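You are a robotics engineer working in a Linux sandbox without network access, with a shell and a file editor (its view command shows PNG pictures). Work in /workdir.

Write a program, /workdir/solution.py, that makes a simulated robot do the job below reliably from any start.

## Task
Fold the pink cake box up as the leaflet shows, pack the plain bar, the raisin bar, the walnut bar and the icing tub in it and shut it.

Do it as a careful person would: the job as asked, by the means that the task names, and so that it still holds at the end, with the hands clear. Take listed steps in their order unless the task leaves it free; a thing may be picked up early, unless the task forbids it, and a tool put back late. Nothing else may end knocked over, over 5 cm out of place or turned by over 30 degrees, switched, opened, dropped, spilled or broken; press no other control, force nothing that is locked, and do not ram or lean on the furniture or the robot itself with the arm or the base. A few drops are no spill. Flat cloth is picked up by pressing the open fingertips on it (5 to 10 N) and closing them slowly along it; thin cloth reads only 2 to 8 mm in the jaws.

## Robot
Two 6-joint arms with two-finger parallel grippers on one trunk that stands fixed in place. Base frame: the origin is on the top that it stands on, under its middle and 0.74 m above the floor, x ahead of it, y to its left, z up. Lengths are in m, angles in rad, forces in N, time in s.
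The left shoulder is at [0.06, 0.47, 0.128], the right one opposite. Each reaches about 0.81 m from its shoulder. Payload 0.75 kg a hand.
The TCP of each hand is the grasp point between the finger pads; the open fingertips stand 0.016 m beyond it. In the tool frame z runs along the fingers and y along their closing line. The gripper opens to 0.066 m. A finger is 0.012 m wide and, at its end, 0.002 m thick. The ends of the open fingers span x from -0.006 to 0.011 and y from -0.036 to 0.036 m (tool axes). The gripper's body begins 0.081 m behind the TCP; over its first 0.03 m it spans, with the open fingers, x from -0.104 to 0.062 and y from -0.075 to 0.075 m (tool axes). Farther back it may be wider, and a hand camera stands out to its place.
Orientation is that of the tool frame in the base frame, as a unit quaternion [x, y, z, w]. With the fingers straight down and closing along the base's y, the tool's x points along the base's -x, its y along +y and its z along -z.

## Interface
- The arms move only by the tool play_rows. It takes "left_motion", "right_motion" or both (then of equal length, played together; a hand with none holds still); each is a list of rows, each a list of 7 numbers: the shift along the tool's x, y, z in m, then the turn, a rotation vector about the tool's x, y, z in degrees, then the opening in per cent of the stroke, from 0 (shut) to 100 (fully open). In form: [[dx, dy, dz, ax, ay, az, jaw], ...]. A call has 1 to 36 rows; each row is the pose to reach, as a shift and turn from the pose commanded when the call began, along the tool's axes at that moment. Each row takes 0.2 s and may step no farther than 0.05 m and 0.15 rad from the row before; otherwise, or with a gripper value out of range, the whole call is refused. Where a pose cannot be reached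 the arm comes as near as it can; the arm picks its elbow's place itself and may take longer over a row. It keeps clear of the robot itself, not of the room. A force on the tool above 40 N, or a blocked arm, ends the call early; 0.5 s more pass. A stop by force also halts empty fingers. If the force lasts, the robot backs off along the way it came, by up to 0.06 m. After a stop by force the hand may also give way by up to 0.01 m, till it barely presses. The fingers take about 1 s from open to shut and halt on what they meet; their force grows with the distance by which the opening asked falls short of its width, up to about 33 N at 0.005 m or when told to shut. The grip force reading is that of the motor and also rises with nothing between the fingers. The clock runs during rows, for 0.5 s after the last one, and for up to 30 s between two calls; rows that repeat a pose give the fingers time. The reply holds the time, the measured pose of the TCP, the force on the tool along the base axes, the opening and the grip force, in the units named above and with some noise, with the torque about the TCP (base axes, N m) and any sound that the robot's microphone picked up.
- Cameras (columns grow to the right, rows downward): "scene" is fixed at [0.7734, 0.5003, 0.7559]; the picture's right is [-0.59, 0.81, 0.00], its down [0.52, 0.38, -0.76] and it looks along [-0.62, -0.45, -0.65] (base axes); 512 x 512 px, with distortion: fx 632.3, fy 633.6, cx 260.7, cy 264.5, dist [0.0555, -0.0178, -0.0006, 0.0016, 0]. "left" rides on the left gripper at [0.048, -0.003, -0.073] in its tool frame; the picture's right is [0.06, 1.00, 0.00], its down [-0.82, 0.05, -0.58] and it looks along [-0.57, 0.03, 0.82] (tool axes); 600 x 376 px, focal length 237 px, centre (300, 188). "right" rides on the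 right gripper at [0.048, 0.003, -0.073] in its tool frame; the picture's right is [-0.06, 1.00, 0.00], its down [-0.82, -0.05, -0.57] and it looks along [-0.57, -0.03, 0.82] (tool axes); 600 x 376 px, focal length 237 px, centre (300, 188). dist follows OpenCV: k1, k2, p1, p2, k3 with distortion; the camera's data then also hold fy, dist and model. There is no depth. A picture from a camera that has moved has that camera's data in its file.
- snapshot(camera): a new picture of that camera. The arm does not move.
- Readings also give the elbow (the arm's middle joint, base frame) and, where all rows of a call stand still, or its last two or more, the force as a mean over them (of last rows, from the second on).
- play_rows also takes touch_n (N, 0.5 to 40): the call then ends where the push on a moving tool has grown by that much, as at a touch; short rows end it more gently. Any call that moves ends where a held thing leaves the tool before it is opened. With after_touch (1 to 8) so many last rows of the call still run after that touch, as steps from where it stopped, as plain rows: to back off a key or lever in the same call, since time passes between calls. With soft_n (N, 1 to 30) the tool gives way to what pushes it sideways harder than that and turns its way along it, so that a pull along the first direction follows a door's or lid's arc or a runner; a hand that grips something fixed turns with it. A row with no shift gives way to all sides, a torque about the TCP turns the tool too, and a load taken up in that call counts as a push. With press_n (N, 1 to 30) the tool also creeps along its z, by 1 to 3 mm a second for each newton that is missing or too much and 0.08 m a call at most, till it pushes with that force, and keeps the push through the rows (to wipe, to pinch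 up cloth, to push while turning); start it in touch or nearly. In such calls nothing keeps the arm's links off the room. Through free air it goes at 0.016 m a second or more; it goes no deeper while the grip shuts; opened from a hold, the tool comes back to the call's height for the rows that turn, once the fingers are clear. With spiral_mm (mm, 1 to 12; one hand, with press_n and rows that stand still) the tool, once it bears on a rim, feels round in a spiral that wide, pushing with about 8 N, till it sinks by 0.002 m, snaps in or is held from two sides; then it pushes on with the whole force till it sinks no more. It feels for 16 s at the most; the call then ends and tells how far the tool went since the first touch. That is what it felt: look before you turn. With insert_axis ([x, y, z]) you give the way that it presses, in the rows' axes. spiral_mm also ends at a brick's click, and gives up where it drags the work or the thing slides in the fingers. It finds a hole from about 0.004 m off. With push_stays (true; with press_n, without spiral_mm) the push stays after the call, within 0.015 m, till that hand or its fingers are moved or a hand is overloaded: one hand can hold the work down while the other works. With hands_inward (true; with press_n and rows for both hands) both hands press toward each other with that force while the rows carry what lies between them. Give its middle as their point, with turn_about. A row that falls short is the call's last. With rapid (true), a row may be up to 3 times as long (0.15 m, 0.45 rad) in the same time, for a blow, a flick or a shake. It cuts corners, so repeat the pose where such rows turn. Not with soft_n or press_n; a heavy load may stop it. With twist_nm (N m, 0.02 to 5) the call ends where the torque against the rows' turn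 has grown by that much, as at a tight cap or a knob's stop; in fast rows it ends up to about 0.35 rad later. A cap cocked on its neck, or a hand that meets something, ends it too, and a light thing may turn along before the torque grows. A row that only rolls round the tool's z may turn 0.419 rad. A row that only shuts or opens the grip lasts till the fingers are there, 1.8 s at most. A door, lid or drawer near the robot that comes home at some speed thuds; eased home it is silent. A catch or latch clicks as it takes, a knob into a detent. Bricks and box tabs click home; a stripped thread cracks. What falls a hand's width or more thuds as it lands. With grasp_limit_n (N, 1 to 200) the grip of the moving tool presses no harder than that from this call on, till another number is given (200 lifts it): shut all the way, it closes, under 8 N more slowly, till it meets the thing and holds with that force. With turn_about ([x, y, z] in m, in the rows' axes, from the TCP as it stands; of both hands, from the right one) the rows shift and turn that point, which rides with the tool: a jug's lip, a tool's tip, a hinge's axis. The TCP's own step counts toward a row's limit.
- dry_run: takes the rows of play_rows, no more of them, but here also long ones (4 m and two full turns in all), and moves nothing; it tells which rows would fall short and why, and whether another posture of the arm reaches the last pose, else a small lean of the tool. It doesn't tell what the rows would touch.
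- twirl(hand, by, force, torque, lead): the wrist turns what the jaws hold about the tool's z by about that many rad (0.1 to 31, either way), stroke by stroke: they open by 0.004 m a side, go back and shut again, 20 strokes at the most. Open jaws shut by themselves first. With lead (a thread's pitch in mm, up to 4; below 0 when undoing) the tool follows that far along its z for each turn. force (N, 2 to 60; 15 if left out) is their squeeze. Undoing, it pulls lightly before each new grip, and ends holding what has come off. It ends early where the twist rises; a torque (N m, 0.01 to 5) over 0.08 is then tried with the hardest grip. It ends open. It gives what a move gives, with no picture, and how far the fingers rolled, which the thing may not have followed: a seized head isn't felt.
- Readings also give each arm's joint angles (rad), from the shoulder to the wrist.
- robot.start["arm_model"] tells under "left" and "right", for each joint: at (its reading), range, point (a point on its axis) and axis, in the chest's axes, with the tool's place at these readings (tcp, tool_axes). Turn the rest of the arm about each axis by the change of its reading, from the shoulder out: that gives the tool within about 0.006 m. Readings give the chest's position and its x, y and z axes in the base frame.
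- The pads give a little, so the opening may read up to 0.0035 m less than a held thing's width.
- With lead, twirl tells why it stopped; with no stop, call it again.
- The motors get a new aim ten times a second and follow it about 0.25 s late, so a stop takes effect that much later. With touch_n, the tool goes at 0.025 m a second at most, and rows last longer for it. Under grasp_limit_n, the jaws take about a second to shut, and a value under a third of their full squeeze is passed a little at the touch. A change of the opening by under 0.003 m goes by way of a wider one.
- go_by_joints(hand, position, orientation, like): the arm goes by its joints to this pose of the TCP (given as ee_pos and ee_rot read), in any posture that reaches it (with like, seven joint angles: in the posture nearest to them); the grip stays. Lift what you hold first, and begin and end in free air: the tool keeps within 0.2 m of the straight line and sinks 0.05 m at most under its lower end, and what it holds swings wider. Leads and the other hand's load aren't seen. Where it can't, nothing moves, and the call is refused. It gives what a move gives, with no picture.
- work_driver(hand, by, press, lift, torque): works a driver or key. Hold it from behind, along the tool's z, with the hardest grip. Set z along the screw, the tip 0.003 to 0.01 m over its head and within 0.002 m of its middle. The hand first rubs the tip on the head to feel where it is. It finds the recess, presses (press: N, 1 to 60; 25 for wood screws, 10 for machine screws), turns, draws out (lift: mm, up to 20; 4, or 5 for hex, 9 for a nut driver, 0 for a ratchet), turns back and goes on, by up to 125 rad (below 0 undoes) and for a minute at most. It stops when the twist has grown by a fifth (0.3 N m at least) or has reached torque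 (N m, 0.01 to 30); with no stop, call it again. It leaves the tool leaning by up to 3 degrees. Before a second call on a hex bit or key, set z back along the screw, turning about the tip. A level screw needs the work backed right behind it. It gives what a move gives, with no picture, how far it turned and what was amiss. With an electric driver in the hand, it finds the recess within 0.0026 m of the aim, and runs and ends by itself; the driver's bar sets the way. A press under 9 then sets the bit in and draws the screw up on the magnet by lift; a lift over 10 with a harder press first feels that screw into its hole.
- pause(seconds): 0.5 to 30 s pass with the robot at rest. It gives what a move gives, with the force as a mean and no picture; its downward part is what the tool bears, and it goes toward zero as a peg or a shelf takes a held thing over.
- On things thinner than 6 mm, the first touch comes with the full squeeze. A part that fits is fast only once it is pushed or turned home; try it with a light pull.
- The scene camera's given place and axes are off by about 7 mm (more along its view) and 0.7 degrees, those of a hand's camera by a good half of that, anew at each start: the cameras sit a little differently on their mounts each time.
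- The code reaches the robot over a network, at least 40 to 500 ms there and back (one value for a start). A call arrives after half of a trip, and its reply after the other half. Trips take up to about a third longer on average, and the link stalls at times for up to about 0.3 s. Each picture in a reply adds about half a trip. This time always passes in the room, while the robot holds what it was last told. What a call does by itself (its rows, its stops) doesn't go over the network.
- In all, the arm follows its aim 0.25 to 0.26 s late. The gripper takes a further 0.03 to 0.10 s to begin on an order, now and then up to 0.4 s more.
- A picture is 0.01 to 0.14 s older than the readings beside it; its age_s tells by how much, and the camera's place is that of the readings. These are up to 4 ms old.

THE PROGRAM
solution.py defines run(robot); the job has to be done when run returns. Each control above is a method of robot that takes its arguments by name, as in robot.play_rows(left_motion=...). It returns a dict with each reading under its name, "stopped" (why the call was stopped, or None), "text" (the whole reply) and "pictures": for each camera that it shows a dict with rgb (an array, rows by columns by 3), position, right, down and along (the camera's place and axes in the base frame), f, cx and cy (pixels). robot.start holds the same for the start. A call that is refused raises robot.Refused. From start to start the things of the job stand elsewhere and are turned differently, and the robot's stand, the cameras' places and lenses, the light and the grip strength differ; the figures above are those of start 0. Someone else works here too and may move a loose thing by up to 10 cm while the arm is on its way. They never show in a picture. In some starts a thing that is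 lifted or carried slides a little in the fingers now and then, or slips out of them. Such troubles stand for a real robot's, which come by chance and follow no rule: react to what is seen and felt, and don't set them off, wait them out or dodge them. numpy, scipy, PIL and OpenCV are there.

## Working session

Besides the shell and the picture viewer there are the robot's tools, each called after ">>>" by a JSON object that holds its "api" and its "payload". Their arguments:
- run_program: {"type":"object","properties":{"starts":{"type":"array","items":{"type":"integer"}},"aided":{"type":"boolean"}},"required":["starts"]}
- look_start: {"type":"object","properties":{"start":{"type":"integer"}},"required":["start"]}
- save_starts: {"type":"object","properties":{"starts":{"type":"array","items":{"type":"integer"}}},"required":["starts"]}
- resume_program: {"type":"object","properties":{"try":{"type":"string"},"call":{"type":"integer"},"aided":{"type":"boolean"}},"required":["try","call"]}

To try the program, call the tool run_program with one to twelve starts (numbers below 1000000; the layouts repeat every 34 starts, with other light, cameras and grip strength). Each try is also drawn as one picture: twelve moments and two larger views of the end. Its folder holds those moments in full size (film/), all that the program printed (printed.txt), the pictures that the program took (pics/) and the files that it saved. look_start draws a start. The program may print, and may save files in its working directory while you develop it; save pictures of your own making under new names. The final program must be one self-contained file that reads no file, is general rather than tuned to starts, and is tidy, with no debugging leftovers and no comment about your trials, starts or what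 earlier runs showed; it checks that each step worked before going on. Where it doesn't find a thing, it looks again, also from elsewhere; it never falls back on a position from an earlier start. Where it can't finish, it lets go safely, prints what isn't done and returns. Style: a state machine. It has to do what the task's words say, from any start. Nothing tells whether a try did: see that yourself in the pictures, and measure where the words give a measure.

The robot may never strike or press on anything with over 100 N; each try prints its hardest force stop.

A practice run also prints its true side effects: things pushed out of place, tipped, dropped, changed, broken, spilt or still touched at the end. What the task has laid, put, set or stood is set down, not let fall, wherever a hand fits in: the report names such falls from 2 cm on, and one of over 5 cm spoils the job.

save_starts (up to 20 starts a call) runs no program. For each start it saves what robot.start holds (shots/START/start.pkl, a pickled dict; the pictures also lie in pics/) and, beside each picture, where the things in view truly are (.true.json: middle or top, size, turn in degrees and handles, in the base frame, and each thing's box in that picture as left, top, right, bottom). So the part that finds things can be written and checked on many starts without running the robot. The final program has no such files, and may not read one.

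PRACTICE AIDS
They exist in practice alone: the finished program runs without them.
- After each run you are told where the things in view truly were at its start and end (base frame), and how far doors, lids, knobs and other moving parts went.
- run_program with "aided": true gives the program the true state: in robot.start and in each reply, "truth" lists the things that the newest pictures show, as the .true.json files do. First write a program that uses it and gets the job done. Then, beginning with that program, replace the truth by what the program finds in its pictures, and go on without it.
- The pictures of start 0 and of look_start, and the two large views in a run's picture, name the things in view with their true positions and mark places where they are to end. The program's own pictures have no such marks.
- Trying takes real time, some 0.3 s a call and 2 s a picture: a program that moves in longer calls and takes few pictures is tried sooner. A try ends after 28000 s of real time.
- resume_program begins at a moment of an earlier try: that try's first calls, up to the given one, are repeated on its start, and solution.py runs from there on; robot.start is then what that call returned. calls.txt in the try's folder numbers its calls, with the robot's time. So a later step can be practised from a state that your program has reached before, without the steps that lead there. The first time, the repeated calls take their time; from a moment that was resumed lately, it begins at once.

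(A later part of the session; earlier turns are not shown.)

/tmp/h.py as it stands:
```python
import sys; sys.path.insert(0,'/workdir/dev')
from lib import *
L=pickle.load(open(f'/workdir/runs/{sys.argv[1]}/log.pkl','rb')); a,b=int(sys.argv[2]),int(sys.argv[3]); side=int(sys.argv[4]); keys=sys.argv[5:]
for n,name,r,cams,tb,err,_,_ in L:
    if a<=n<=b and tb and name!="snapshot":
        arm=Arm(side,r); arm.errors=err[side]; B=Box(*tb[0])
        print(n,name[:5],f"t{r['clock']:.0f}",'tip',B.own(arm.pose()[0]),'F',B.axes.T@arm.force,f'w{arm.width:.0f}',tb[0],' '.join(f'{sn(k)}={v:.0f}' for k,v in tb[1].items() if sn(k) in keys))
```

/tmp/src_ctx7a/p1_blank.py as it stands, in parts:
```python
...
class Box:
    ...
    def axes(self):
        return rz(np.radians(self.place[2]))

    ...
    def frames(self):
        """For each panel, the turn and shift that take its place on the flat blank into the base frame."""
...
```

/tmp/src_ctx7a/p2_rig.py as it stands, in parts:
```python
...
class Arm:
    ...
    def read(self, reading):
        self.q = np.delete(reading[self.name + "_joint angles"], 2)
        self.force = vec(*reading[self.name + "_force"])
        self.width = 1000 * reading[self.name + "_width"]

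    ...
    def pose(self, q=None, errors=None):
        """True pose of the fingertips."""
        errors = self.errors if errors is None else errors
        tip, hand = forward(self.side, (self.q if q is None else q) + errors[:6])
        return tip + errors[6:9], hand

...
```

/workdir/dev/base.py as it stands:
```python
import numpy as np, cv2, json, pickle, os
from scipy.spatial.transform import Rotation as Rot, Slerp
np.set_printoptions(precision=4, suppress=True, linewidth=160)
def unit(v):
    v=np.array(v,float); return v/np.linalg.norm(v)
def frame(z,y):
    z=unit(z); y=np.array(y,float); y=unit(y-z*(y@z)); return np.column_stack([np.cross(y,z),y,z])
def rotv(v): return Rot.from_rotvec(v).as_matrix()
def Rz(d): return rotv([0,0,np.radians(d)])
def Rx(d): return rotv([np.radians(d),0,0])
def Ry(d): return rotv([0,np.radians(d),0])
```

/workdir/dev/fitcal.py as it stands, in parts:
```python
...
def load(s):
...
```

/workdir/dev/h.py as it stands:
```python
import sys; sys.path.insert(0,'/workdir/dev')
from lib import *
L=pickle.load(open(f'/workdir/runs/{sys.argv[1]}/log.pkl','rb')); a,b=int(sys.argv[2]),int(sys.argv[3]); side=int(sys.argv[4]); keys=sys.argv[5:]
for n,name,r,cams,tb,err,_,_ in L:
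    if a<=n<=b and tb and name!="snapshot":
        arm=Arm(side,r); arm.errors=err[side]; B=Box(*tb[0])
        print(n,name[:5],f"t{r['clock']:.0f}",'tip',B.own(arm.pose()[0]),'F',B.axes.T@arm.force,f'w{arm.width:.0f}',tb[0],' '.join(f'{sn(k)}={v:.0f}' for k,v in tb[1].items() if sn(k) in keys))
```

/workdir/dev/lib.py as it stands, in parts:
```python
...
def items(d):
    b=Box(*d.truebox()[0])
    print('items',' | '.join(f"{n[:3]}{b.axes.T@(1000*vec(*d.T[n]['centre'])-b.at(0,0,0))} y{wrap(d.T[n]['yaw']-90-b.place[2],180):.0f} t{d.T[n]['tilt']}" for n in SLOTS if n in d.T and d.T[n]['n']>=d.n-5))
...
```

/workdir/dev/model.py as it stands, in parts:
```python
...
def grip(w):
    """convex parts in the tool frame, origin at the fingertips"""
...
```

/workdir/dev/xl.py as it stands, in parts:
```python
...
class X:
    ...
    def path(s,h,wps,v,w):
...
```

```bash
cd /workdir; for s in 2 3 5 8 10 17 26 31; do echo "--- $s"; grep -E "^==|Trying|SOUND|SHORT" runs/044_start$s/out.txt | grep -v "for the back wall" | sed 's/line the box up/line/; s/the //g' | cut -c1-150; done | head -150
```

```text
--- 2
== fold back wall 1 t=226 [92]  box[296. -79.  16.] be-=-14 back=82 lid=-38 be+=-22
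== line for front wall 1 t=266 [112]  box[320. -89.   3.] be-=-14 back=81 lid=-39 be+=-23
== line for front wall 2 t=302 [130]  box[322. -92.   1.] be-=-14 back=81 lid=-39 be+=-23
== fold front wall 1 t=369 [159]  box[320. -94.   0.] fe-=-25 be-=-14 fe+=-25 front=92 back=81 lid=-40 be+=-23
== fold right ears 1 t=440 [196]  box[316. -97.  -3.] fe-=75 be-=101 fe+=-25 front=89 back=78 lid=-41
== fold left ears 1 t=514 [235]  box[313. -95.  -1.] fe-=75 be-=101 fe+=88 front=89 back=59 lid=-42 be+=92
== stand walls up 1 t=564 [261]  box[312. -96.  -1.] fe-=75 be-=101 fe+=88 front=89 back=59 lid=-42 be+=92
== stand walls up 2 t=612 [286]  box[312. -95.  -1.] fe-=75 be-=101 fe+=88 front=89 back=56 lid=-42 be+=92
== stand walls up 3 t=661 [311]  box[313. -94.  -1.] fe-=75 be-=101 fe+=87 front=89 back=55 lid=-43 be+=92
== stand walls up 4 t=710 [337]  box[313. -94.  -1.] fe-=75 be-=101 fe+=87 front=89 back=53 lid=-42 be+=92
--- 3
== fold back wall 1 t=279 [117]  box[296. -83.  19.] be+=-29 be-=-19 back=84 lid=-39
== line for front wall 1 t=319 [135]  box[315. -92.   1.] be+=-29 be-=-19 back=82 lid=-41
== fold front wall 1 t=386 [163]  box[312. -94.   0.] fe-=-13 be+=-29 fe+=-13 front=89 be-=-19 back=82 lid=-41
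== fold right ears 1 t=460 [202]  box[317. -94.   3.] fe-=89 fe+=-13 front=87 be-=87 back=82 lid=-44
== fold left ears 1 t=534 [240]  box[323. -99.   2.] fe-=88 be+=87 fe+=88 be-=86 back=83 lid=-46
== line for side walls 1 t=567 [255]  box[321. -93.   1.] fe-=88 be+=87 fe+=88 be-=86 back=82 lid=-46
== roll right wall 1 t=632 [291]  box[321. -94.   1.] fe-=89 in-=34 top-=58 be+=86 out-=51 fe+=88 be-=87 back=83 lid=-46
Trying to roll right wall: stopped in row 1 (right hand): held thing left tool; commanded pose is now measured one
== roll right wall 2 t=683 [318]  box[315. -73.   1.] fe-=89 in-=34 top-=57 be+=86 out-=50 fe+=87 front=88 be-=86 lid=-45
== stand walls up 1 t=735 [345]  box[316. -78.   6.] fe-=88 in-=34 top-=58 be+=87 out-=45 fe+=87 be-=87 lid=-45
== roll right wall 3 t=791 [375]  box[317. -79.   6.] fe-=89 in-=56 top-=56 be+=87 out-=51 fe+=87 be-=87 back=84 lid=-45
== roll right wall 4 t=841 [402]  box[319. -79.   7.] fe-=90 in-=106 top-=73 be+=87 out-=90 fe+=87 be-=90 back=84 lid=-45
== line for side walls 2 t=867 [416]  box[317. -93.   0.] fe-=90 in-=101 top-=78 be+=87 out-=90 fe+=87 front=88 be-=90 back=84 lid=-45
== roll left wall 1 t=927 [449]  box[317. -92.   0.] in+=56 fe-=90 top+=55 in-=99 out+=51 top-=80 out-=90 fe+=88 be-=90 back=86 lid=-45
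  SOUND[455] heard click, click
== roll left wall 2 t=981 [479]  box[316. -94.   1.] in+=106 fe-=90 top+=73 in-=91 out+=90 top-=89 out-=90 fe+=90 be-=90 back=86 lid=-45
== slide tray to things 1 t=1011 [493]  box[235.  -1.   0.] in+=101 fe-=90 top+=75 in-=91 out+=89 top-=89 be+=90 out-=90 fe+=90 front=87 back=86 lid=-
== fold right wing 1 t=1089 [527]  box[236.  -2.   0.] in+=61 fe-=90 top+=52 in-=91 out+=51 top-=89 be+=87 out-=90 fe+=88 front=87 back=86 wing-=92 li
Trying to fold left wing: right hand does not get to its place
== fold left wing 1 t=1113 [539]  box[236.  -2.   0.] in+=61 fe-=90 top+=52 in-=91 out+=51 top-=89 out-=90 fe+=88 front=87 be-=90 back=86 wing-=92 lid
== fold left wing 2 t=1184 [568]  box[236.  -1.   0.] in+=61 fe-=90 top+=52 in-=91 out+=51 top-=89 out-=90 fe+=88 front=87 be-=90 back=86 wing-=92 lid
== pack plain bar 1 t=1226 [593]  box[235.  -8.  -1.] in+=61 fe-=90 top+=52 in-=91 out+=51 top-=89 be+=87 out-=90 fe+=88 front=87 back=86 wing-=92 lid
== pack raisin bar 1 t=1270 [620]  box[235.  -8.  -1.] in+=65 fe-=90 top+=52 in-=91 out+=50 top-=89 be+=86 out-=90 fe+=88 front=87 be-=90 back=86 wing
== pack walnut bar 1 t=1316 [649]  box[236. -10.  -2.] in+=63 fe-=90 top+=52 in-=91 out+=51 top-=89 be+=86 out-=90 fe+=88 front=87 be-=90 back=86 wing
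== pack icing tub 1 t=1359 [677]  box[236. -10.  -2.] in+=63 fe-=90 top+=54 in-=91 out+=40 top-=89 be+=83 out-=90 fe+=88 front=87 back=86 wing-=92 lid
== crease tuck 1 t=1427 [705]  box[264. -11.  -7.] in+=73 fe-=90 top+=45 in-=92 out+=45 top-=89 be+=87 out-=90 fe+=88 back=88 wing-=90 lid=5 wing+=74 
  SOUND[738] heard thud, thud, thud
== shut lid 1 t=1499 [742]  box[384. -73.  22.] in+=65 top+=45 out+=45 top-=88 be+=87 back=84 wing-=90 lid=-11 wing+=42 tuck=116
--- 5
== fold back wall 1 t=250 [91]  box[311. -74.  12.] be-=6 back=72 lid=-32
== fold back wall 2 t=378 [134]  box[299. -96.  24.] be-=-19 back=83 lid=-37 be+=-29
== line for front wall 1 t=425 [154]  box[314. -93.  -1.] be-=-19 back=83 lid=-39 be+=-30
== fold front wall 1 t=497 [180]  box[311. -96.  -3.] fe-=-19 be-=-19 back=83 front=91 lid=-39 be+=-30 fe+=-19
== fold right ears 1 t=587 [223]  box[314. -96.  -3.] fe-=87 be-=93 back=84 front=89 lid=-40 fe+=-19
== fold left ears 1 t=672 [262]  box[316. -98.  -3.] fe-=87 be-=92 back=84 lid=-41 be+=86 fe+=88
== line for side walls 1 t=718 [284]  box[319. -95.  -2.] fe-=87 be-=92 back=84 lid=-41 be+=86 fe+=88
Trying to roll right wall: stopped in row 6 (right hand): force on tool passed its limit at 40 N (readings are from after stop); commanded pose is now
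== roll right wall 1 t=760 [301]  box[319. -86.  -2.] fe-=87 be-=92 back=82 front=90 lid=-41 be+=78 fe+=88
Trying to roll right wall: stopped in row 7 (right hand): force on tool passed its limit at 47 N (readings are from after stop); commanded pose is now
== roll right wall 2 t=800 [317]  box[319. -83.  -2.] fe-=87 be-=92 back=81 front=90 lid=-41 be+=78 fe+=88
== stand walls up 1 t=857 [342]  box[321. -84.  -3.] fe-=87 be-=92 back=84 lid=-42 be+=86 fe+=88
== line for side walls 2 t=897 [359]  box[318. -92.   1.] fe-=87 be-=92 back=83 lid=-42 be+=86 fe+=88
== roll right wall 3 t=969 [395]  box[319. -93.   1.] in-=38 top-=58 fe-=87 out-=51 be-=88 back=84 lid=-42 be+=86 fe+=88
Trying to roll right wall: stopped in row 1 (right hand): held thing left tool; commanded pose is now measured one
== roll right wall 4 t=1030 [424]  box[315. -69.   1.] in-=38 top-=57 fe-=87 out-=49 be-=88 back=81 lid=-41 be+=80 fe+=88
Trying to stand walls up: stopped in row 2 (right hand): force on tool passed its limit at 42 N (readings are from after stop); commanded pose is now 
== stand walls up 2 t=1058 [436]  box[309. -73.   0.] in-=41 top-=58 fe-=88 out-=51 be-=93 back=84 front=89 lid=-41 fe+=88
--- 8
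== fold back wall 1 t=259 [111]  box[250. -86.  22.] be+=-31 back=84 be-=-22 wing-=7 lid=-41
== line for front wall 1 t=296 [129]  box[273. -93.   0.] be+=-31 back=83 be-=-22 wing-=7 lid=-43
== fold front wall 1 t=361 [158]  box[271. -94.  -1.] fe+=-37 front=95 be+=-31 back=83 fe-=-37 be-=-22 wing-=7 lid=-43
== fold right ears 1 t=434 [201]  box[262. -95.  -9.] fe+=-37 front=96 be+=-31 back=83 fe-=-7 be-=-22 wing-=7 lid=-45
== line for ears 1 t=470 [221]  box[269. -95.  -2.] fe+=-37 front=95 be+=-29 fe-=-7 be-=-22 wing-=7 lid=-45
== fold right ears 2 t=540 [259]  box[254. -97. -11.] fe+=-37 front=88 be+=-30 back=83 fe-=-4 be-=-22 wing-=7 lid=-45
== line for ears 2 t=575 [277]  box[259. -91.  -5.] fe+=-37 front=88 be+=-29 fe-=-4 be-=-22 wing-=7 lid=-45
== line for ears 3 t=611 [296]  box[269. -92.   1.] fe+=-37 front=88 be+=-28 fe-=-4 be-=-22 wing-=7 lid=-45
== fold right ears 3 t=681 [335]  box[272. -92.   2.] fe+=-37 front=91 back=82 fe-=89 be-=84 wing-=9 lid=-45
== fold left ears 1 t=749 [373]  box[273. -93.   4.] fe+=87 front=91 be+=85 fe-=88 be-=84 wing-=9 lid=-46
== line for side walls 1 t=784 [392]  box[274. -92.   1.] fe+=87 front=91 be+=85 fe-=88 be-=84 wing-=9 lid=-46
== roll right wall 1 t=843 [425]  box[273. -92.   1.] fe+=86 front=91 be+=85 back=84 fe-=89 out-=51 in-=35 top-=57 be-=84 wing-=8 lid=-46
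== roll right wall 2 t=894 [456]  box[274. -94.   1.] fe+=86 front=91 be+=85 back=85 fe-=90 out-=89 in-=99 top-=76 be-=90 wing-=8 lid=-46
== roll left wall 1 t=948 [488]  box[ 275. -105.    0.] fe+=82 front=91 be+=82 back=85 fe-=89 out-=51 in-=56 top-=56 be-=84 wing-=8 lid=-46
== roll right wall 3 t=998 [517]  box[ 276. -108.    0.] fe+=82 front=91 be+=82 back=84 fe-=89 out-=51 in-=59 top-=53 be-=84 wing-=8 lid=-46
== roll right wall 4 t=1048 [547]  box[ 276. -108.    0.] fe+=82 front=91 be+=82 back=85 fe-=90 out-=90 in-=106 top-=73 be-=90 wing-=8 lid=-46
== line for side walls 2 t=1071 [561]  box[274. -99.   0.] fe+=82 front=91 back=85 fe-=90 out-=90 in-=104 top-=74 be-=90 wing-=8 lid=-46
== roll left wall 2 t=1123 [591]  box[ 274. -101.   -1.] fe+=85 top+=8 front=89 be+=85 back=84 fe-=90 out-=90 in-=104 top-=73 be-=90 wing-=8 lid=-46
== roll left wall 3 t=1176 [621]  box[ 273. -101.    0.] fe+=87 out+=50 top+=56 in+=33 front=89 fe-=90 out-=90 in-=104 top-=73 be-=90 wing-=8 lid=-46
== roll left wall 4 t=1221 [647]  box[ 272. -102.    0.] fe+=87 out+=50 top+=57 in+=37 front=89 fe-=90 out-=90 in-=102 top-=74 be-=90 wing-=8 lid=-46
--- 10
== fold back wall 1 t=282 [112]  box[251. -90.  23.] be-=-18 back=84 be+=-29 lid=-40 wing-=7
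== line for front wall 1 t=319 [127]  box[273. -91.   0.] be-=-18 back=83 be+=-29 lid=-42 wing-=7
== fold front wall 1 t=388 [154]  box[271. -93.  -1.] fe-=-39 be-=-18 front=96 back=82 fe+=-39 be+=-29 lid=-42 wing-=7
== fold right ears 1 t=466 [195]  box[267. -94.  -5.] fe-=-9 be-=99 front=96 back=82 fe+=-38 lid=-44 wing-=7
== fold right ears 2 t=517 [220]  box[248. -95. -17.] fe-=4 be-=99 front=96 back=82 fe+=-38 be+=-29 lid=-44 wing-=7
== line for ears 1 t=554 [235]  box[266. -94.  -3.] be-=99 front=94 fe+=-38 be+=-25 lid=-44 wing-=7
== fold right ears 3 t=608 [260]  box[265. -96.  -5.] fe-=90 be-=99 front=92 back=82 fe+=-38 be+=-26 lid=-44 wing-=7
== line for ears 2 t=648 [280]  box[272. -94.  -2.] fe-=90 be-=99 front=92 fe+=-38 be+=-25 lid=-44 wing-=7
== fold left ears 1 t=727 [320]  box[270. -93.   1.] fe-=90 be-=94 front=91 back=65 fe+=87 be+=88 lid=-42 wing-=7
== stand walls up 1 t=784 [348]  box[270. -93.   2.] fe-=90 be-=94 front=91 back=60 fe+=87 be+=88 lid=-42 wing-=7
== stand walls up 2 t=833 [370]  box[272. -95.   4.] fe-=90 be-=94 front=91 back=64 fe+=87 be+=88 lid=-44 wing-=7
== stand walls up 3 t=882 [392]  box[272. -95.   4.] fe-=90 be-=94 front=91 back=55 fe+=86 be+=88 lid=-44 wing-=7
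== stand walls up 4 t=935 [417]  box[272. -94.   4.] fe-=90 be-=94 front=91 back=55 fe+=86 be+=88 lid=-44 wing-=7
--- 17
== fold back wall 1 t=276 [116]  box[ 306. -102.   25.] be-=-20 back=84 wing-=6 be+=-30 lid=-38
== line for front wall 1 t=317 [137]  box[321. -89.  -1.] be-=-20 back=83 wing-=6 be+=-31 lid=-41
== fold front wall 1 t=379 [162]  box[319. -92.  -3.] fe-=-15 front=90 be-=-20 back=83 fe+=-15 wing-=7 be+=-30 lid=-41
== fold right ears 1 t=454 [203]  box[322. -93.  -2.] fe-=89 front=87 be-=86 back=83 fe+=-15 wing-=7 lid=-43
== fold left ears 1 t=529 [244]  box[323. -96.   0.] fe-=88 front=90 be-=85 back=64 fe+=87 wing-=7 be+=79 lid=-43
== stand walls up 1 t=576 [268]  box[323. -96.   0.] fe-=88 front=90 be-=85 back=59 fe+=87 wing-=7 be+=79 lid=-43
== stand walls up 2 t=626 [294]  box[323. -95.   1.] fe-=88 front=90 be-=85 back=54 fe+=87 wing-=7 be+=77 lid=-42
== stand walls up 3 t=671 [316]  box[323. -95.   1.] fe-=88 front=90 be-=85 back=46 fe+=87 wing-=7 be+=79 lid=-42
== stand walls up 4 t=717 [339]  box[325. -99.   6.] fe-=88 front=90 be-=85 back=49 fe+=87 wing-=7 be+=79 lid=-43
--- 26
== fold back wall 1 t=237 [95]  box[303. -89.  18.] be-=-19 be+=-28 back=82 lid=-42
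== line for front wall 1 t=277 [114]  box[314. -95.   0.] be-=-19 be+=-28 back=82 lid=-44
== fold front wall 1 t=341 [140]  box[312. -99.  -2.] fe-=-31 be-=-19 be+=-28 front=94 back=82 lid=-45 fe+=-31
Trying to fold right ears: stopped in row 6 (right hand): force on tool passed its limit at 48 N (readings are from after stop); commanded pose is now
== fold right ears 1 t=401 [171]  box[303. -93. -11.] fe-=-4 be-=-15 be+=-25 front=94 back=81 lid=-46 fe+=-30
== line for ears 1 t=440 [190]  box[314. -96.  -1.] fe-=-4 be-=-15 be+=-24 back=81 lid=-46 fe+=-30
== fold right ears 2 t=514 [231]  box[317. -90. -11.] fe-=69 be-=73 be+=-25 front=89 back=82 lid=-49 fe+=-30
== line for ears 2 t=549 [247]  box[313. -97.   2.] fe-=72 be-=73 be+=-22 back=80 lid=-48 fe+=-30
== fold left ears 1 t=621 [283]  box[ 314. -104.   11.] fe-=72 be-=72 be+=72 back=81 lid=-48 fe+=88
== stand walls up 1 t=670 [307]  box[ 314. -103.   11.] fe-=72 be-=72 be+=80 back=81 lid=-48 fe+=88
== stand walls up 2 t=722 [332]  box[ 316. -107.   15.] fe-=72 be-=72 be+=80 back=83 lid=-49 fe+=88
== line for side walls 1 t=758 [349]  box[321. -94.   1.] fe-=72 be-=73 be+=80 back=79 lid=-48 fe+=88
== stand walls up 3 t=805 [371]  box[322. -94.   1.] fe-=72 be-=73 be+=82 back=82 lid=-48 fe+=88
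== roll right wall 1 t=865 [403]  box[322. -95.   1.] in-=67 fe-=88 top-=18 out-=51 be-=79 be+=82 back=80 lid=-48 fe+=88
Trying to roll right wall: stopped in row 1 (right hand): force on tool passed its limit at 47 N (readings are from after stop); commanded pose is now
== roll right wall 2 t=919 [433]  box[323. -87.   2.] in-=66 fe-=88 top-=10 out-=51 be-=78 be+=81 back=78 lid=-48 fe+=88
Trying to roll right wall: stopped in row 1 (right hand): force on tool passed its limit at 40 N (readings are from after stop); commanded pose is now
== roll right wall 3 t=967 [459]  box[323. -85.   2.] in-=68 fe-=88 out-=51 be-=80 be+=81 back=81 lid=-48 fe+=88
== roll right wall 4 t=1017 [487]  box[ 329. -115.    3.] in-=73 fe-=88 out-=44 be-=73 be+=67 back=73 lid=-49 fe+=76
== stand walls up 4 t=1066 [510]  box[ 330. -116.    1.] in-=72 fe-=88 top-=2 out-=27 out+=12 be-=73 be+=83 back=81 lid=-49 fe+=76
--- 31
Trying to fold back wall: stopped in row 4 (right hand): force on tool passed its limit at 40 N (readings are from after stop); commanded pose is now 
== fold back wall 1 t=222 [99]  box[296. -96.  23.] 
Trying to fold back wall: stopped in row 4 (right hand): force on tool passed its limit at 40 N (readings are from after stop); commanded pose is now 
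== fold back wall 2 t=272 [123]  box[292. -91.  22.] 
Trying to fold back wall: right hand does not get to its place
== fold back wall 3 t=353 [161]  box[294. -89.  26.] 
== fold back wall 4 t=442 [194]  box[308. -76.  19.] be-=-18 back=82 lid=-43 be+=-29
== line for front wall 1 t=484 [215]  box[322. -91.   0.] be-=-18 back=82 lid=-45 be+=-29
== fold front wall 1 t=546 [239]  box[319. -94.  -1.] fe-=-24 front=92 be-=-18 back=82 lid=-45 fe+=-24 be+=-29
== fold right ears 1 t=618 [277]  box[315. -97.  -6.] fe-=71 front=87 be-=101 back=80 lid=-47 fe+=-24 be+=-21
== line for ears 1 t=653 [294]  box[321. -94.   0.] fe-=71 be-=101 back=80 lid=-47 fe+=-24 be+=-22
== fold left ears 1 t=725 [332]  box[320. -96.  -2.] fe-=71 be-=100 back=84 lid=-48 fe+=89 be+=86
== line for side walls 1 t=758 [348]  box[322. -94.  -1.] fe-=71 be-=100 back=83 lid=-48 fe+=89 be+=86
== roll right wall 1 t=816 [380]  box[322. -96.  -1.] fe-=88 in-=58 top-=42 out-=51 be-=88 back=84 lid=-48 fe+=89 be+=86
== roll right wall 2 t=866 [408]  box[321. -98.  -1.] fe-=88 in-=60 top-=42 out-=51 be-=88 back=83 lid=-48 fe+=89 be+=86
== roll right wall 3 t=919 [438]  box[ 321. -101.   -2.] fe-=88 in-=63 top-=42 out-=50 be-=88 back=82 lid=-48 fe+=89 be+=86
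== roll right wall 4 t=973 [468]  box[ 321. -102.   -2.] fe-=88 in-=64 top-=42 out-=51 be-=88 back=83 lid=-49 fe+=89 be+=85
```

```bash
cd /workdir; python3 dev/h.py 044_start3 264 288 -1 out- top- in- be- fe- | cut -c1-150; echo; python3 dev/h.py 044_start3 384 399 -1 out- top- in- be- fe- | cut -c1-150;  python3 dev/h.py 044_start3 450 457 -1 out- top- in- | cut -c1-150
```

```text
264 play_ t586 tip [  49.  -231.6  -23.2] F [ 3.  -0.3 -2.2] w0 [321. -93.   1.] fe-=88 in-=-0 top-=0 out-=0 be-=86
265 play_ t588 tip [  53.9 -231.8  -17.5] F [-0.2  0.2 -2.4] w0 [321. -93.   1.] fe-=88 in-=-0 top-=0 out-=0 be-=86
266 play_ t589 tip [  49.9 -232.3  -19.8] F [ 2.  -0.4 -0.8] w0 [321. -93.   1.] fe-=88 in-=-0 top-=0 out-=0 be-=86
267 play_ t593 tip [  22.7 -176.9   74.6] F [ 3.7 -0.9 -1.6] w0 [321. -93.   2.] fe-=88 in-=10 top-=19 out-=31 be-=86
268 play_ t595 tip [  13.8 -160.9   87.5] F [ 2.7 -0.3 -1.8] w0 [321. -93.   2.] fe-=88 in-=9 top-=17 out-=43 be-=86
269 play_ t596 tip [   8.  -144.7   93.9] F [ 4.1 -0.4 -2. ] w8 [321. -93.   2.] fe-=88 in-=7 top-=15 out-=56 be-=86
270 play_ t597 tip [   1.3 -130.9   90.9] F [ 2.8  0.6 -1.3] w26 [321. -93.   2.] fe-=88 in-=7 top-=14 out-=69 be-=86
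271 play_ t598 tip [  -0.8 -120.1   90.3] F [-1. -2. -1.] w43 [321. -93.   2.] fe-=89 in-=6 top-=14 out-=79 be-=88
272 play_ t599 tip [  -1.8 -114.1   77.1] F [-2.2 -1.7  0.5] w60 [321. -93.   2.] fe-=90 in-=5 top-=13 out-=89 be-=89
273 play_ t600 tip [  -1.2 -103.3   73.9] F [-2.3 -2.6  0.1] w60 [321. -93.   2.] fe-=90 in-=11 top-=21 out-=90 be-=90
274 play_ t602 tip [ -1.3 -95.7  68.3] F [-3.2 -2.1  1.3] w60 [321. -93.   2.] fe-=90 in-=14 top-=35 out-=90 be-=90
275 play_ t603 tip [ -1.6 -89.6  62.8] F [-2.7 -1.5  1.7] w57 [321. -93.   2.] fe-=90 in-=13 top-=48 out-=90 be-=91
276 play_ t604 tip [ -2.2 -81.8  54.3] F [-2.  -2.1  1. ] w47 [321. -93.   2.] fe-=90 in-=12 top-=68 out-=90 be-=93
277 play_ t606 tip [ -2.  -80.4  50.8] F [-2.3 -1.6  1.1] w46 [321. -93.   2.] fe-=90 in-=13 top-=76 out-=90 be-=93
278 play_ t607 tip [ -1.5 -80.6  44.7] F [-3.1 -1.3  0.7] w43 [321. -93.   2.] fe-=90 in-=18 top-=86 out-=89 be-=92
279 play_ t608 tip [ -1.4 -81.2  37.6] F [-2.1 -1.4  1. ] w37 [321. -93.   2.] fe-=90 in-=24 top-=96 out-=89 be-=90
280 play_ t610 tip [ -2.5 -83.5  30.3] F [-1.7 -0.2  1.8] w30 [321. -93.   2.] fe-=90 in-=35 top-=102 out-=90 be-=90
281 play_ t611 tip [ -1.  -87.9  24.9] F [-2.6 -1.1  0.8] w21 [321. -93.   2.] fe-=90 in-=54 top-=104 out-=90 be-=90
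282 play_ t612 tip [ -1.2 -88.8  23.4] F [ 1.9  2.5 10.7] w16 [321. -93.   2.] fe-=90 in-=60 top-=102 out-=90 be-=90
283 play_ t614 tip [  0.5 -90.   23.8] F [ 1.6  2.9 -2.5] w14 [320. -93.   1.] fe-=90 in-=67 top-=98 out-=89 be-=90
284 play_ t616 tip [  0.3 -92.3  24.4] F [0.5 1.3 0.7] w30 [320. -93.   1.] fe-=90 in-=58 top-=99 out-=89 be-=90
285 play_ t619 tip [   0.9 -142.8  136.2] F [-0.1  1.  -2.6] w30 [320. -93.   1.] fe-=90 in-=34 top-=58 out-=51 be-=90
286 play_ t622 tip [   0.2 -141.9  137.5] F [ 0.4 -0.1 -1.1] w30 [321. -94.   1.] fe-=90 in-=34 top-=58 out-=51 be-=87
287 play_ t627 tip [  27.5 -175.6  187.9] F [ 0.2  0.5 -2.1] w66 [321. -94.   1.] fe-=89 in-=34 top-=58 out-=51 be-=87

384 play_ t811 tip [  0.6 -97.   59.7] F [ 1.2 -1.2 -2.7] w66 [317. -79.   6.] fe-=89 in-=56 top-=55 out-=61 be-=86
385 play_ t812 tip [  0.5 -87.8  61.3] F [-0.1 -1.3 -2.2] w66 [317. -79.   6.] fe-=89 in-=55 top-=55 out-=72 be-=87
386 play_ t813 tip [  0.4 -76.3  61.7] F [-0.6 -0.5 -2.4] w66 [317. -79.   6.] fe-=89 in-=55 top-=55 out-=85 be-=89
387 play_ t814 tip [  3.3 -81.2  57.4] F [-1.8 -1.3  0.2] w47 [317. -80.   6.] fe-=89 in-=55 top-=55 out-=83 be-=88
388 play_ t815 tip [  0.4 -80.8  48.6] F [-3.1 -1.8  0.3] w47 [317. -80.   6.] fe-=89 in-=55 top-=55 out-=82 be-=88
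389 play_ t817 tip [  0.3 -80.3  44.7] F [-2.8 -2.2 -0.5] w43 [317. -80.   6.] fe-=89 in-=55 top-=55 out-=84 be-=89
390 play_ t818 tip [  0.3 -81.   36.3] F [-2.1 -1.8  0.4] w35 [317. -80.   6.] fe-=89 in-=63 top-=63 out-=87 be-=89
391 play_ t819 tip [  0.7 -83.2  30.7] F [-2.9 -2.1  0.3] w30 [317. -80.   6.] fe-=89 in-=70 top-=69 out-=88 be-=89
392 play_ t820 tip [ -0.  -86.1  25.6] F [-4.6 -4.6  0.2] w20 [317. -80.   6.] fe-=90 in-=79 top-=78 out-=90 be-=90
393 play_ t822 tip [ -3.8 -90.9  20. ] F [0.8 0.8 1.8] w15 [318. -79.   7.] fe-=90 in-=87 top-=82 out-=89 be-=89
394 play_ t824 tip [ -4.6 -93.5  19.4] F [-3.  -1.8 -5.8] w6 [319. -79.   7.] fe-=90 in-=107 top-=73 out-=90 be-=90
395 play_ t825 tip [ -2.4 -93.8  20.5] F [-1.5 -0.6 -1.1] w30 [319. -79.   7.] fe-=90 in-=106 top-=73 out-=90 be-=90
396 play_ t828 tip [  -1.9 -144.1  132.3] F [ 1.  -0.  -3.2] w30 [319. -79.   7.] fe-=90 in-=106 top-=73 out-=90 be-=90
397 play_ t832 tip [  -1.4 -143.8  133.6] F [ 1.3  1.6 -1.4] w30 [319. -79.   7.] fe-=90 in-=106 top-=73 out-=90 be-=90
398 play_ t836 tip [   3.4 -178.1  186.7] F [ 3.5  0.8 -0.3] w66 [319. -79.   7.] fe-=90 in-=106 top-=73 out-=90 be-=90
450 play_ t930 tip [ -9.8 -48.6 102.9] F [-0.5 -0.4  0.8] w0 [317. -92.   0.] in-=99 top-=80 out-=90
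451 play_ t932 tip [ -6.7 -24.3   9.7] F [-0.2  0.5  0.8] w0 [317. -92.   0.] in-=99 top-=80 out-=90
452 play_ t934 tip [ -8.8 -28.2   3.7] F [ 3.7  3.  -1.4] w0 [317. -92.   0.] in-=99 top-=80 out-=90
453 play_ t935 tip [ -7.9 -25.4  11.7] F [-0.1  0.5 -2.4] w0 [317. -92.   0.] in-=99 top-=80 out-=90
454 play_ t936 tip [ -6.8 -27.3   9. ] F [ 1.1  0.7 -0.4] w0 [317. -92.   0.] in-=99 top-=80 out-=90
455 play_ t939 tip [-11.  -28.    1.4] F [ 2.4  3.6 15.6] w0 [317. -94.   0.] in-=91 top-=88 out-=90
456 play_ t944 tip [-12.  -28.3   0.8] F [ 2.1  4.4 14.2] w0 [317. -94.   0.] in-=91 top-=88 out-=90
457 play_ t946 tip [-11.2 -28.5   0.8] F [ 2.3  3.5 16.9] w0 [317. -94.   0.] in-=91 top-=88 out-=90
```

```bash
cd /workdir; python3 dev/h.py 044_start17 224 240 1 back be+ | cut -c1-150; echo; python3 dev/h.py 044_start2 178 192 -1 back be- | cut -c1-150; echo;  python3 dev/h.py 044_start8 164 174 -1 front fe- | cut -c1-150
```

```text
224 play_ t497 tip [-103.4  135.7   22. ] F [-0.4  0.4  1.4] w0 [317. -92.   1.] back=82 be+=-29
225 play_ t498 tip [-104.6  132.9   23.4] F [-3.   6.3  2.5] w0 [317. -92.   1.] back=86 be+=-34
226 play_ t499 tip [-104.   131.4   26.1] F [-5.2  6.1  3. ] w0 [317. -92.   1.] back=89 be+=-35
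227 play_ t500 tip [-104.3  131.3   26.2] F [-4.6  7.   5. ] w0 [317. -92.   1.] back=89 be+=-36
228 play_ t504 tip [-38.7  94.4  22. ] F [-2.7  3.3  0.9] w47 [322. -96.   0.] back=85 be+=102
229 play_ t506 tip [-38.5  89.   21.8] F [-1.7  3.1  1.7] w40 [322. -96.   0.] back=84 be+=107
230 play_ t507 tip [-43.7  83.1  21.6] F [ 1.9  1.5 -0.6] w31 [322. -96.   0.] back=74 be+=133
231 play_ t508 tip [-53.1  77.2  20.9] F [ 1.   1.9 -1.7] w27 [322. -96.   0.] back=57 be+=150
232 play_ t509 tip [-53.3  75.7  26.1] F [ 0.9  0.7 -2.4] w26 [322. -96.   0.] back=53 be+=140
233 pause t512 tip [-53.8  74.7  27.7] F [ 0.6  0.9 -2.7] w26 [322. -96.   0.] back=53 be+=140
234 play_ t514 tip [-42.9  81.   25.4] F [-2.9  1.6  0.5] w28 [322. -96.   0.] back=60 be+=116
235 play_ t514 tip [-45.4  83.2  23.2] F [ 0.2 -1.   0.4] w28 [322. -96.   0.] back=60 be+=114
236 play_ t516 tip [-45.4  85.1  21.4] F [-0.5 -0.1 -0.2] w26 [322. -96.   0.] back=62 be+=113
237 play_ t517 tip [-31.8 111.5  20. ] F [ 2.5 -2.2 -2.6] w46 [322. -96.   0.] back=64 be+=79
238 play_ t520 tip [-24.1 163.2  93.5] F [ 1.1 -1.4 -1.9] w46 [322. -96.   0.] back=64 be+=79
239 play_ t523 tip [-25.3 163.4  93.7] F [ 2.3 -1.6 -1.4] w46 [323. -96.   0.] back=64 be+=79
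240 play_ t524 tip [ 30.1 181.2 185.7] F [ 0.3 -0.2 -2.9] w66 [323. -96.   0.] back=64 be+=79

178 play_ t410 tip [-106.6 -131.6   23.2] F [ 1.1  0.7 -2.3] w0 [317. -96.  -3.] be-=-13 back=81
179 play_ t410 tip [-104.  -132.3   24.3] F [-1.2 -0.2  0.4] w0 [317. -96.  -3.] be-=-13 back=81
180 play_ t415 tip [-42.9 -88.4  25. ] F [-1.5 -1.6  1.1] w47 [318. -96.  -2.] be-=113 back=86
181 play_ t416 tip [-41.1 -84.5  24.1] F [-2.1 -5.6  1.7] w39 [318. -96.  -2.] be-=123 back=81
182 play_ t417 tip [-47.6 -76.3  22.6] F [ 6.3 -1.6 -1.5] w30 [318. -96.  -2.] be-=172 back=80
183 play_ t418 tip [-48.9 -74.   25.4] F [ 6.4 -0.9 -2.3] w27 [318. -96.  -3.] be-=172 back=79
184 play_ t419 tip [-50.4 -71.6  26.3] F [ 6.9 -0.9 -1.2] w25 [317. -96.  -3.] be-=172 back=77
185 pause t422 tip [-50.3 -71.7  26. ] F [ 6.5 -1.1 -1.6] w25 [317. -96.  -3.] be-=172 back=77
186 play_ t424 tip [-46.2 -72.3  23.6] F [-1.3 -1.7  1.7] w27 [316. -97.  -3.] be-=165 back=78
187 play_ t424 tip [-41.6 -77.6  22.8] F [-2.9 -1.6  2.4] w27 [316. -97.  -3.] be-=140 back=78
188 play_ t426 tip [-39.7 -77.9  23.7] F [-1.4 -0.6  0.8] w26 [316. -97.  -3.] be-=133 back=78
189 play_ t427 tip [ -35.8 -102.2   22.2] F [ 1.5  2.9 -1.4] w46 [316. -97.  -3.] be-=102 back=78
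190 play_ t429 tip [ -30.6 -150.2   98.8] F [ 0.1 -0.2 -1.5] w46 [316. -97.  -3.] be-=101 back=78
191 play_ t433 tip [ -30.3 -150.8  100.1] F [-0.8  0.3 -1.3] w46 [316. -97.  -3.] be-=101 back=78
192 play_ t435 tip [  39.4 -175.3  187. ] F [-0.2 -0.3 -0.7] w66 [316. -97.  -3.] be-=101 back=78

164 play_ t374 tip [  28.8 -330.1  292.6] F [-0.1  1.  -0.7] w65 [271. -94.  -1.] front=95 fe-=-37
165 play_ t379 tip [ 114.4 -138.    90.6] F [ 0.7 -0.5  1.5] w0 [271. -94.  -1.] front=95 fe-=-37
166 play_ t381 tip [ 115.4 -127.5   23.4] F [0.8 0.  1.9] w0 [271. -94.  -1.] front=95 fe-=-37
167 play_ t382 tip [ 112.4 -127.7   23.1] F [-0.   0.1  0.5] w0 [271. -94.  -1.] front=95 fe-=-37
168 play_ t383 tip [ 114.4 -127.9   22.7] F [ 1.2  1.1 -1. ] w0 [271. -94.  -1.] front=95 fe-=-37
169 play_ t386 tip [ 76.9 -80.9  27.8] F [ 1.5 -4.2  5.3] w43 [265. -93.  -5.] front=126 fe-=1
170 play_ t388 tip [ 73.4 -74.8  27. ] F [ 0.5 -6.1  5.6] w34 [265. -93.  -5.] front=126 fe-=1
171 play_ t388 tip [ 71.2 -69.1  25.1] F [ 6.7 -3.6  7.5] w23 [265. -93.  -5.] front=126 fe-=1
172 play_ t389 tip [ 68.2 -66.2  23.8] F [ 5.5 -5.3  8.5] w17 [265. -93.  -5.] front=126 fe-=1
173 play_ t390 tip [ 66.2 -57.9  23.5] F [ 1.7 -4.   2.9] w16 [265. -93.  -6.] front=126 fe-=1
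174 pause t393 tip [ 66.3 -56.9  24. ] F [ 3.  -4.2  3. ] w16 [265. -93.  -6.] front=126 fe-=1
```

```bash
cd /workdir; cat > /tmp/a.py <<'EOF'
import sys,re; sys.path.insert(0,'/workdir/dev')
from lib import *
import model
for run in sorted(glob.glob('/workdir/runs/04[34]_start*')):
    L=pickle.load(open(run+'/log.pkl','rb')); out=[]
    for n,name,r,cams,tb,err,_,_ in L:
        if name=='pause' and tb and tb[1].get('front',0)>135:
            arm=Arm(-1,r); arm.errors=err[-1]; B=Box(*tb[0],tb[1]); tip,H=arm.pose(); ax,sh=B.frames()['front']
            P=np.vstack([v for k,v in model.grip(0).items() if k[0]=='f'])@H.T+tip
            Q=(P-sh)@ax; k=np.argmax(np.where(Q[:,0]<118,Q[:,2],-99))
            out.append(f"front={tb[1]['front']:.1f} tip{B.own(tip)} nearest{Q[k]} F{B.axes.T@arm.force} x={tb[0][0]:.0f}")
    t=open(run+'/out.txt').read(); print(run[-12:],out,re.findall(r'gauge.*',t)[0])
EOF
python3 /tmp/a.py; sed -n 1,60p dev/model.py | grep -n "def grip" -A22
```

```text
s/043_start1 ['front=153.7 tip[ 25.873  -11.0931  23.4621] nearest[ 97.8698 -16.0316  -2.1349] F[ 3.2 -2.   5.6] x=322'] gauge [-4.2  6.8  0.2]
/043_start29 ['front=150.1 tip[ 25.722  -11.1138  24.6485] nearest[ 98.7143 -16.0793  -0.6993] F[5.7764 0.6031 6.4   ] x=319'] gauge [ 4.2  0.9 -0.4]
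s/043_start7 ['front=152.5 tip[ 24.7255 -10.4057  24.1209] nearest[ 99.2039 -15.2885  -1.3495] F[ 4.2063 -0.3266  5.8   ] x=317'] gauge [ 4.4 -0.5 -0.4]
s/044_start0 [] gauge [-1.   3.2 -0. ]
/044_start10 ['front=160.7 tip[ 22.4434 -12.5868  18.1637] nearest[ 98.826  -17.5336  -0.484 ] F[2.7908 0.5488 5.1   ] x=270', 'front=137.1 tip[ 61.0838 -63.8066  23.336 ] nearest[ 82.9442 -87.8906 -10.9462] F[-2.2735 -0.4597  1.4   ] x=268'] gauge [ 3.8 -4.2 -0.8]
/044_start14 [] gauge [-4.7 -1.   0.4]
/044_start17 ['front=151.1 tip[ 24.5161 -10.4577  23.2514] nearest[ 98.9594 -15.3471   0.3713] F[3.6426 1.1923 7.5   ] x=318'] gauge [-2.3 -3.6 -0.4]
s/044_start2 ['front=155.0 tip[ 22.5971 -11.6716  22.4014] nearest[100.2631 -16.5277  -0.5911] F[0.9 3.6 6.6] x=320'] gauge [-3.2 -1.7 -0.6]
/044_start20 [] gauge [0.3 1.7 0.5]
/044_start23 [] gauge [-5.2 -3.7 -0.4]
/044_start26 ['front=157.1 tip[ 24.1733 -10.4919  21.1355] nearest[ 98.3176 -15.4155  -1.5206] F[4.187  0.4464 5.9   ] x=311'] gauge [-2.9  1.1  0.3]
s/044_start3 ['front=149.8 tip[ 26.2027 -12.7295  22.6861] nearest[ 97.2066 -17.6272   0.8701] F[1.7 2.3 6.5] x=311'] gauge [ 3.  -3.1 -0.2]
/044_start31 ['front=154.7 tip[ 25.052  -12.5445  22.4007] nearest[ 98.204  -17.5451  -1.4328] F[ 4.4028 -0.1232  5.3   ] x=319'] gauge [-1.9  3.   0.6]
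s/044_start5 ['front=152.5 tip[ 24.5723 -12.0481  22.8481] nearest[ 98.7639 -16.9814  -0.2315] F[5.54   1.2917 5.4   ] x=311'] gauge [-5.1  0.  -0.2]
s/044_start8 ['front=160.0 tip[ 21.5866 -13.3514  19.1919] nearest[ 99.9642 -18.2686  -0.677 ] F[2.7908 0.5488 5.5   ] x=271'] gauge [ 0.3  0.6 -0.4]
32:def grip(w):
33-    """convex parts in the tool frame, origin at the fingertips"""
34-    P={}
35-    for n,s in(('f+',1),('f-',-1)):
36-        pts=[]
37-        for z,x0,x1,y0,y1 in((0,-4,7,0,1.5),(-20,-9.5,12.5,0.5,10),(-45,-16,19,2,19),(-72,-24,30,3,25),(-97,-18,22,3,24)):
38-            pts+=[(x,s*(w/2+y),z) for x in(x0,x1) for y in(y0,y1)]
39-        P[n]=np.array(pts,float)
40-    P['rail']=boxp((-24,26),(-75,75),(-128,-95))
41-    P['cam']=boxp((26,62),(-12,12),(-113,-92))
42-    P['d405']=boxp((-115,-60),(-23,23),(-160,-106))
43-    P['mount']=boxp((-60,-20),(-15,15),(-150,-110))
44-    P['motor']=boxp((-32,32),(-30,30),(-235,-128))
45-    return P
46-def surf(P,step=4):
47-    h=ConvexHull(P); out=[P]
48-    for t in h.simplices:
49-        a,b,c=P[t]; n=int(max(np.linalg.norm(b-a),np.linalg.norm(c-a),np.linalg.norm(c-b))/step)+1
50-        u,v=np.meshgrid(np.arange(n+1)/n,np.arange(n+1)/n); m=u+v<=1
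51-        out.append(a+u[m][:,None]*(b-a)+v[m][:,None]*(c-a))
52-    Q=np.vstack(out); return Q[np.unique(np.round(Q/(step*.7)),axis=0,return_index=True)[1]] if 0 else np.vstack([P,Q[np.unique(np.round(Q/(step*.7)),axis=0,return_index=True)[1]]])
53-_S={}
54-def gsurf(w):
```

```bash
cd /workdir; echo 31; awk '/seesaw/{f=1} f' runs/044_start31/out.txt | head -22 | cut -c1-150; python3 dev/h.py 044_start31 83 93 -1 back lid | cut -c1-130; echo 5; python3 dev/h.py 044_start5 286 295 1 back be+ fe+| cut -c1-130; echo 26;  python3 dev/h.py 044_start26 156 165 -1 back be- | cut -c1-130; echo;  python3 dev/h.py 044_start5 62 79 1 back | cut -c1-130
```

```text
31
[81]   seesaw box[302. -99.  23.] tilt9 z9 
[81]     l tip[ 99.7 -74.2  -4.4] F[ 0.6 -0.5  2.1] w0
  STOP[88] stopped in row 4 (right hand): the force on the tool passed its limit at 40 N (the readings are from after the
Trying to fold the back wall: stopped in row 4 (right hand): the force on the tool passed its limit at 40 N (the readings are from after the stop); th
== fold the back wall 1 t=222 [99]  box[296. -96.  23.] 
[105]   seesaw box[300. -96.  22.] tilt15 z16 
[105]     l tip[100.8 -71.6 -10.9] F[-0.4 -1.5  2. ] w0
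  STOP[112] stopped in row 4 (right hand): the force on the tool passed its limit at 40 N (the readings are from after the
Trying to fold the back wall: stopped in row 4 (right hand): the force on the tool passed its limit at 40 N (the readings are from after the stop); th
== fold the back wall 2 t=272 [123]  box[292. -91.  22.] 
== line the box up for the back wall 3 t=306 [140]  box[300. -96.  25.] 
[144]   seesaw box[303. -96.  24.] tilt16 z16 
[144]     l tip[ 98.7 -72.4 -13.6] F[ 0.3 -1.2  2.3] w0
Trying to fold the back wall: the right hand does not get to its place
== fold the back wall 3 t=353 [161]  box[294. -89.  26.] 
[167]   seesaw box[295. -90.  26.] tilt8 z9 
[167]     l tip[102.  -74.2  -3.1] F[ 0.4 -0.5  1.8] w0
[180]   held box[300. -82.  21.] be-=10 back=11 wing-=8
[180]     r tip[-109.8  -80.7   27.1] F[ 1.2 -1.4 -1.9] w60
[180]     l tip[ 21.9 -14.7   5.1] F[ 0.1  3.  20. ] w0
[182]   gripped box[298. -80.  13.] back=85 wing-=7 lid=-9
[182]     r tip[-84.1 -70.   82.4] F[-0.3 -2.   0.5] w1
83 play_ t191 tip [-114.4 -120.6  146.7] F [-0.8  0.8 -0.6] w60 [302. -99.  23.] back=-1 lid=0
84 play_ t194 tip [-115.4 -122.4   25.6] F [-3.7 -4.7 20.1] w58 [302. -99.  23.] back=-1 lid=0
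85 play_ t195 tip [-115.1 -120.7   26.3] F [-8.4 -5.7  9.9] w60 [302. -99.  23.] back=-1 lid=0
86 play_ t196 tip [-107.6 -120.5   26.8] F [-4.5 -0.3  5. ] w60 [302. -99.  23.] back=-1 lid=0
87 play_ t197 tip [-108.5 -121.7   27. ] F [ 2.5 -0.3  2. ] w60 [303. -99.  23.] back=-1 lid=0
88 play_ t198 tip [-108.3 -117.    26.9] F [-2.   0.3  0.4] w60 [303. -99.  23.] back=-1 lid=-0
89 play_ t201 tip [ -97.7 -156.2   52.6] F [-0.3  0.  -2.1] w66 [303. -99.  23.] back=-1 lid=-0
90 play_ t203 tip [-100.7 -155.7  161. ] F [ 1.   0.2 -2.3] w66 [303. -99.  23.] back=-1 lid=-0
91 play_ t206 tip [ -94.9 -161.4  161.3] F [ 1.1  0.3 -1.2] w66 [296. -96.  23.] back=-0 lid=-0
92 play_ t208 tip [ -94.9 -161.4  161.6] F [-0.1  0.1 -1.4] w66 [296. -96.  23.] back=-0 lid=0
93 go_by t213 tip [-121.6 -294.   287.5] F [-1.5 -0.4 -2. ] w66 [296. -96.  23.] back=-0 lid=0
5
286 play_ t726 tip [-4.3 28.2  8.3] F [-1.   2.1  0.8] w0 [319. -95.  -2.] back=84 be+=86 fe+=88
287 play_ t727 tip [-8.6 28.   4.5] F [ 2.7 -3.3 -0.8] w0 [319. -95.  -2.] back=84 be+=86 fe+=88
288 play_ t728 tip [-8.6 27.1  4.8] F [ 3.6 -5.5 -1.8] w0 [319. -95.  -2.] back=84 be+=86 fe+=88
289 play_ t730 tip [-7.9 26.6 11.7] F [ 2.9 -6.  -1.6] w0 [319. -95.  -2.] back=84 be+=86 fe+=88
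290 play_ t733 tip [-11.2  30.5  -0. ] F [ 1.3 -0.5 14.2] w0 [319. -95.  -2.] back=83 be+=86 fe+=88
291 play_ t736 tip [-10.1  30.8  -0.3] F [ 1.1 -1.3 15.7] w0 [319. -95.  -2.] back=83 be+=86 fe+=88
292 play_ t738 tip [-10.2  31.1  -0.4] F [0.3 0.2 3.8] w0 [319. -95.  -2.] back=83 be+=86 fe+=88
293 play_ t742 tip [-10.2  31.1  -0.4] F [-0.7 -0.6  1.4] w0 [319. -95.  -2.] back=83 be+=86 fe+=88
294 play_ t744 tip [-10.2  31.1  -0.4] F [-0.6 -0.8  1.1] w0 [319. -95.  -2.] back=83 be+=86 fe+=88
295 play_ t747 tip [-9.3 46.4 32.5] F [ 2.9 -3.7 -1.5] w14 [319. -86.  -2.] back=82 be+=78 fe+=88
26
156 play_ t375 tip [ 64.4 -61.8  26.2] F [ 4.6  3.2 -1.7] w20 [ 304. -100.   -9.] be-=-19 back=82
157 play_ t376 tip [ 65.1 -63.4  27. ] F [ 6.   3.7 -1.6] w20 [ 303. -100.   -9.] be-=-19 back=82
158 play_ t377 tip [ 63.2 -64.2  26.2] F [5.7 3.8 1.8] w20 [ 303. -100.   -9.] be-=-19 back=82
159 play_ t378 tip [ 73.4 -82.9  27.2] F [ 2.1  1.8 -2. ] w48 [ 301. -101.  -11.] be-=-19 back=82
160 play_ t381 tip [  82.  -131.1  104.5] F [-0.4 -0.4 -2. ] w48 [ 301. -101.  -11.] be-=-19 back=82
161 play_ t382 tip [ -79.5 -149.3   94.8] F [ 2.   1.5 -0.6] w0 [ 301. -101.  -11.] be-=-19 back=82
162 play_ t384 tip [ -88.  -147.6   38.5] F [ 0.7  2.3 -1.3] w0 [306. -99. -13.] be-=-19 back=81
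163 play_ t387 tip [ -67.9 -179.9   73.2] F [ 0.3  0.9 -2.9] w14 [308. -96. -12.] be-=-15 back=81
164 play_ t389 tip [ -71.2 -181.5  160.3] F [ 0.2  0.2 -2. ] w14 [308. -96. -12.] be-=-15 back=81
165 play_ t392 tip [ -68.5 -182.1  161.2] F [ 0.5 -0.  -1.8] w14 [303. -93. -11.] be-=-15 back=81

62 play_ t161 tip [102.8 -74.9  13.1] F [ 0.9  0.5 -1.7] w0 [295. -98.  26.] back=-0
63 play_ t164 tip [100.5 -73.7  -7.1] F [ 0.  -1.6  1. ] w0 [297. -98.  25.] back=-1
64 go_by t169 tip [ 98.4 -70.9 -13.4] F [-0.6  6.3  1.3] w0 [298. -98.  25.] back=-1
65 play_ t171 tip [ 98.2 -70.6 -13.6] F [-1.1  5.7  0.4] w0 [298. -98.  25.] back=-1
66 play_ t174 tip [ 98.3 -71.1 -12.8] F [-0.6  4.1  1.8] w0 [298. -98.  25.] back=-1
67 play_ t175 tip [ 98.3 -70.8 -14.2] F [-0.1  4.6  1.2] w0 [298. -98.  25.] back=-1
68 play_ t176 tip [ 98.3 -70.8 -14.2] F [-0.1  3.4  1.6] w0 [298. -98.  25.] back=-1
69 play_ t178 tip [ 99.  -71.4 -13.4] F [-0.6  3.2  1.2] w0 [298. -96.  24.] back=-1
70 play_ t181 tip [103.7 -73.7  43.5] F [ 0.5 -0.4 -2.9] w0 [294. -93.  23.] back=-1
71 play_ t182 tip [ 27.3   6.5 113.1] F [ 0.5 -6.8 -1.4] w0 [294. -93.  23.] back=-1
72 play_ t185 tip [ 28.4 -15.9  10.8] F [-0.3  4.8  0.8] w0 [294. -94.  23.] back=0
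73 play_ t186 tip [ 29.4 -17.7   6.1] F [ 2.4 -3.7  5.7] w0 [293. -92.  23.] back=6
74 play_ t188 tip [ 29.5 -17.8   5.7] F [ 0.  -1.2  2. ] w0 [291. -88.  23.] back=6
75 play_ t189 tip [ 26.9 -18.6   7.3] F [0.1 1.  0.1] w0 [292. -88.  23.] back=2
76 play_ t192 tip [ 27.7 -19.9   5.4] F [ 1.9  3.3 19.8] w0 [291. -88.  22.] back=10
78 play_ t198 tip [ 29.  -20.6   9.9] F [-0.8  6.8 23.7] w0 [291. -83.  12.] back=62
79 play_ t201 tip [ 28.2 -20.2   9.8] F [ 0.2  4.1 21.7] w0 [292. -82.  10.] back=69
```

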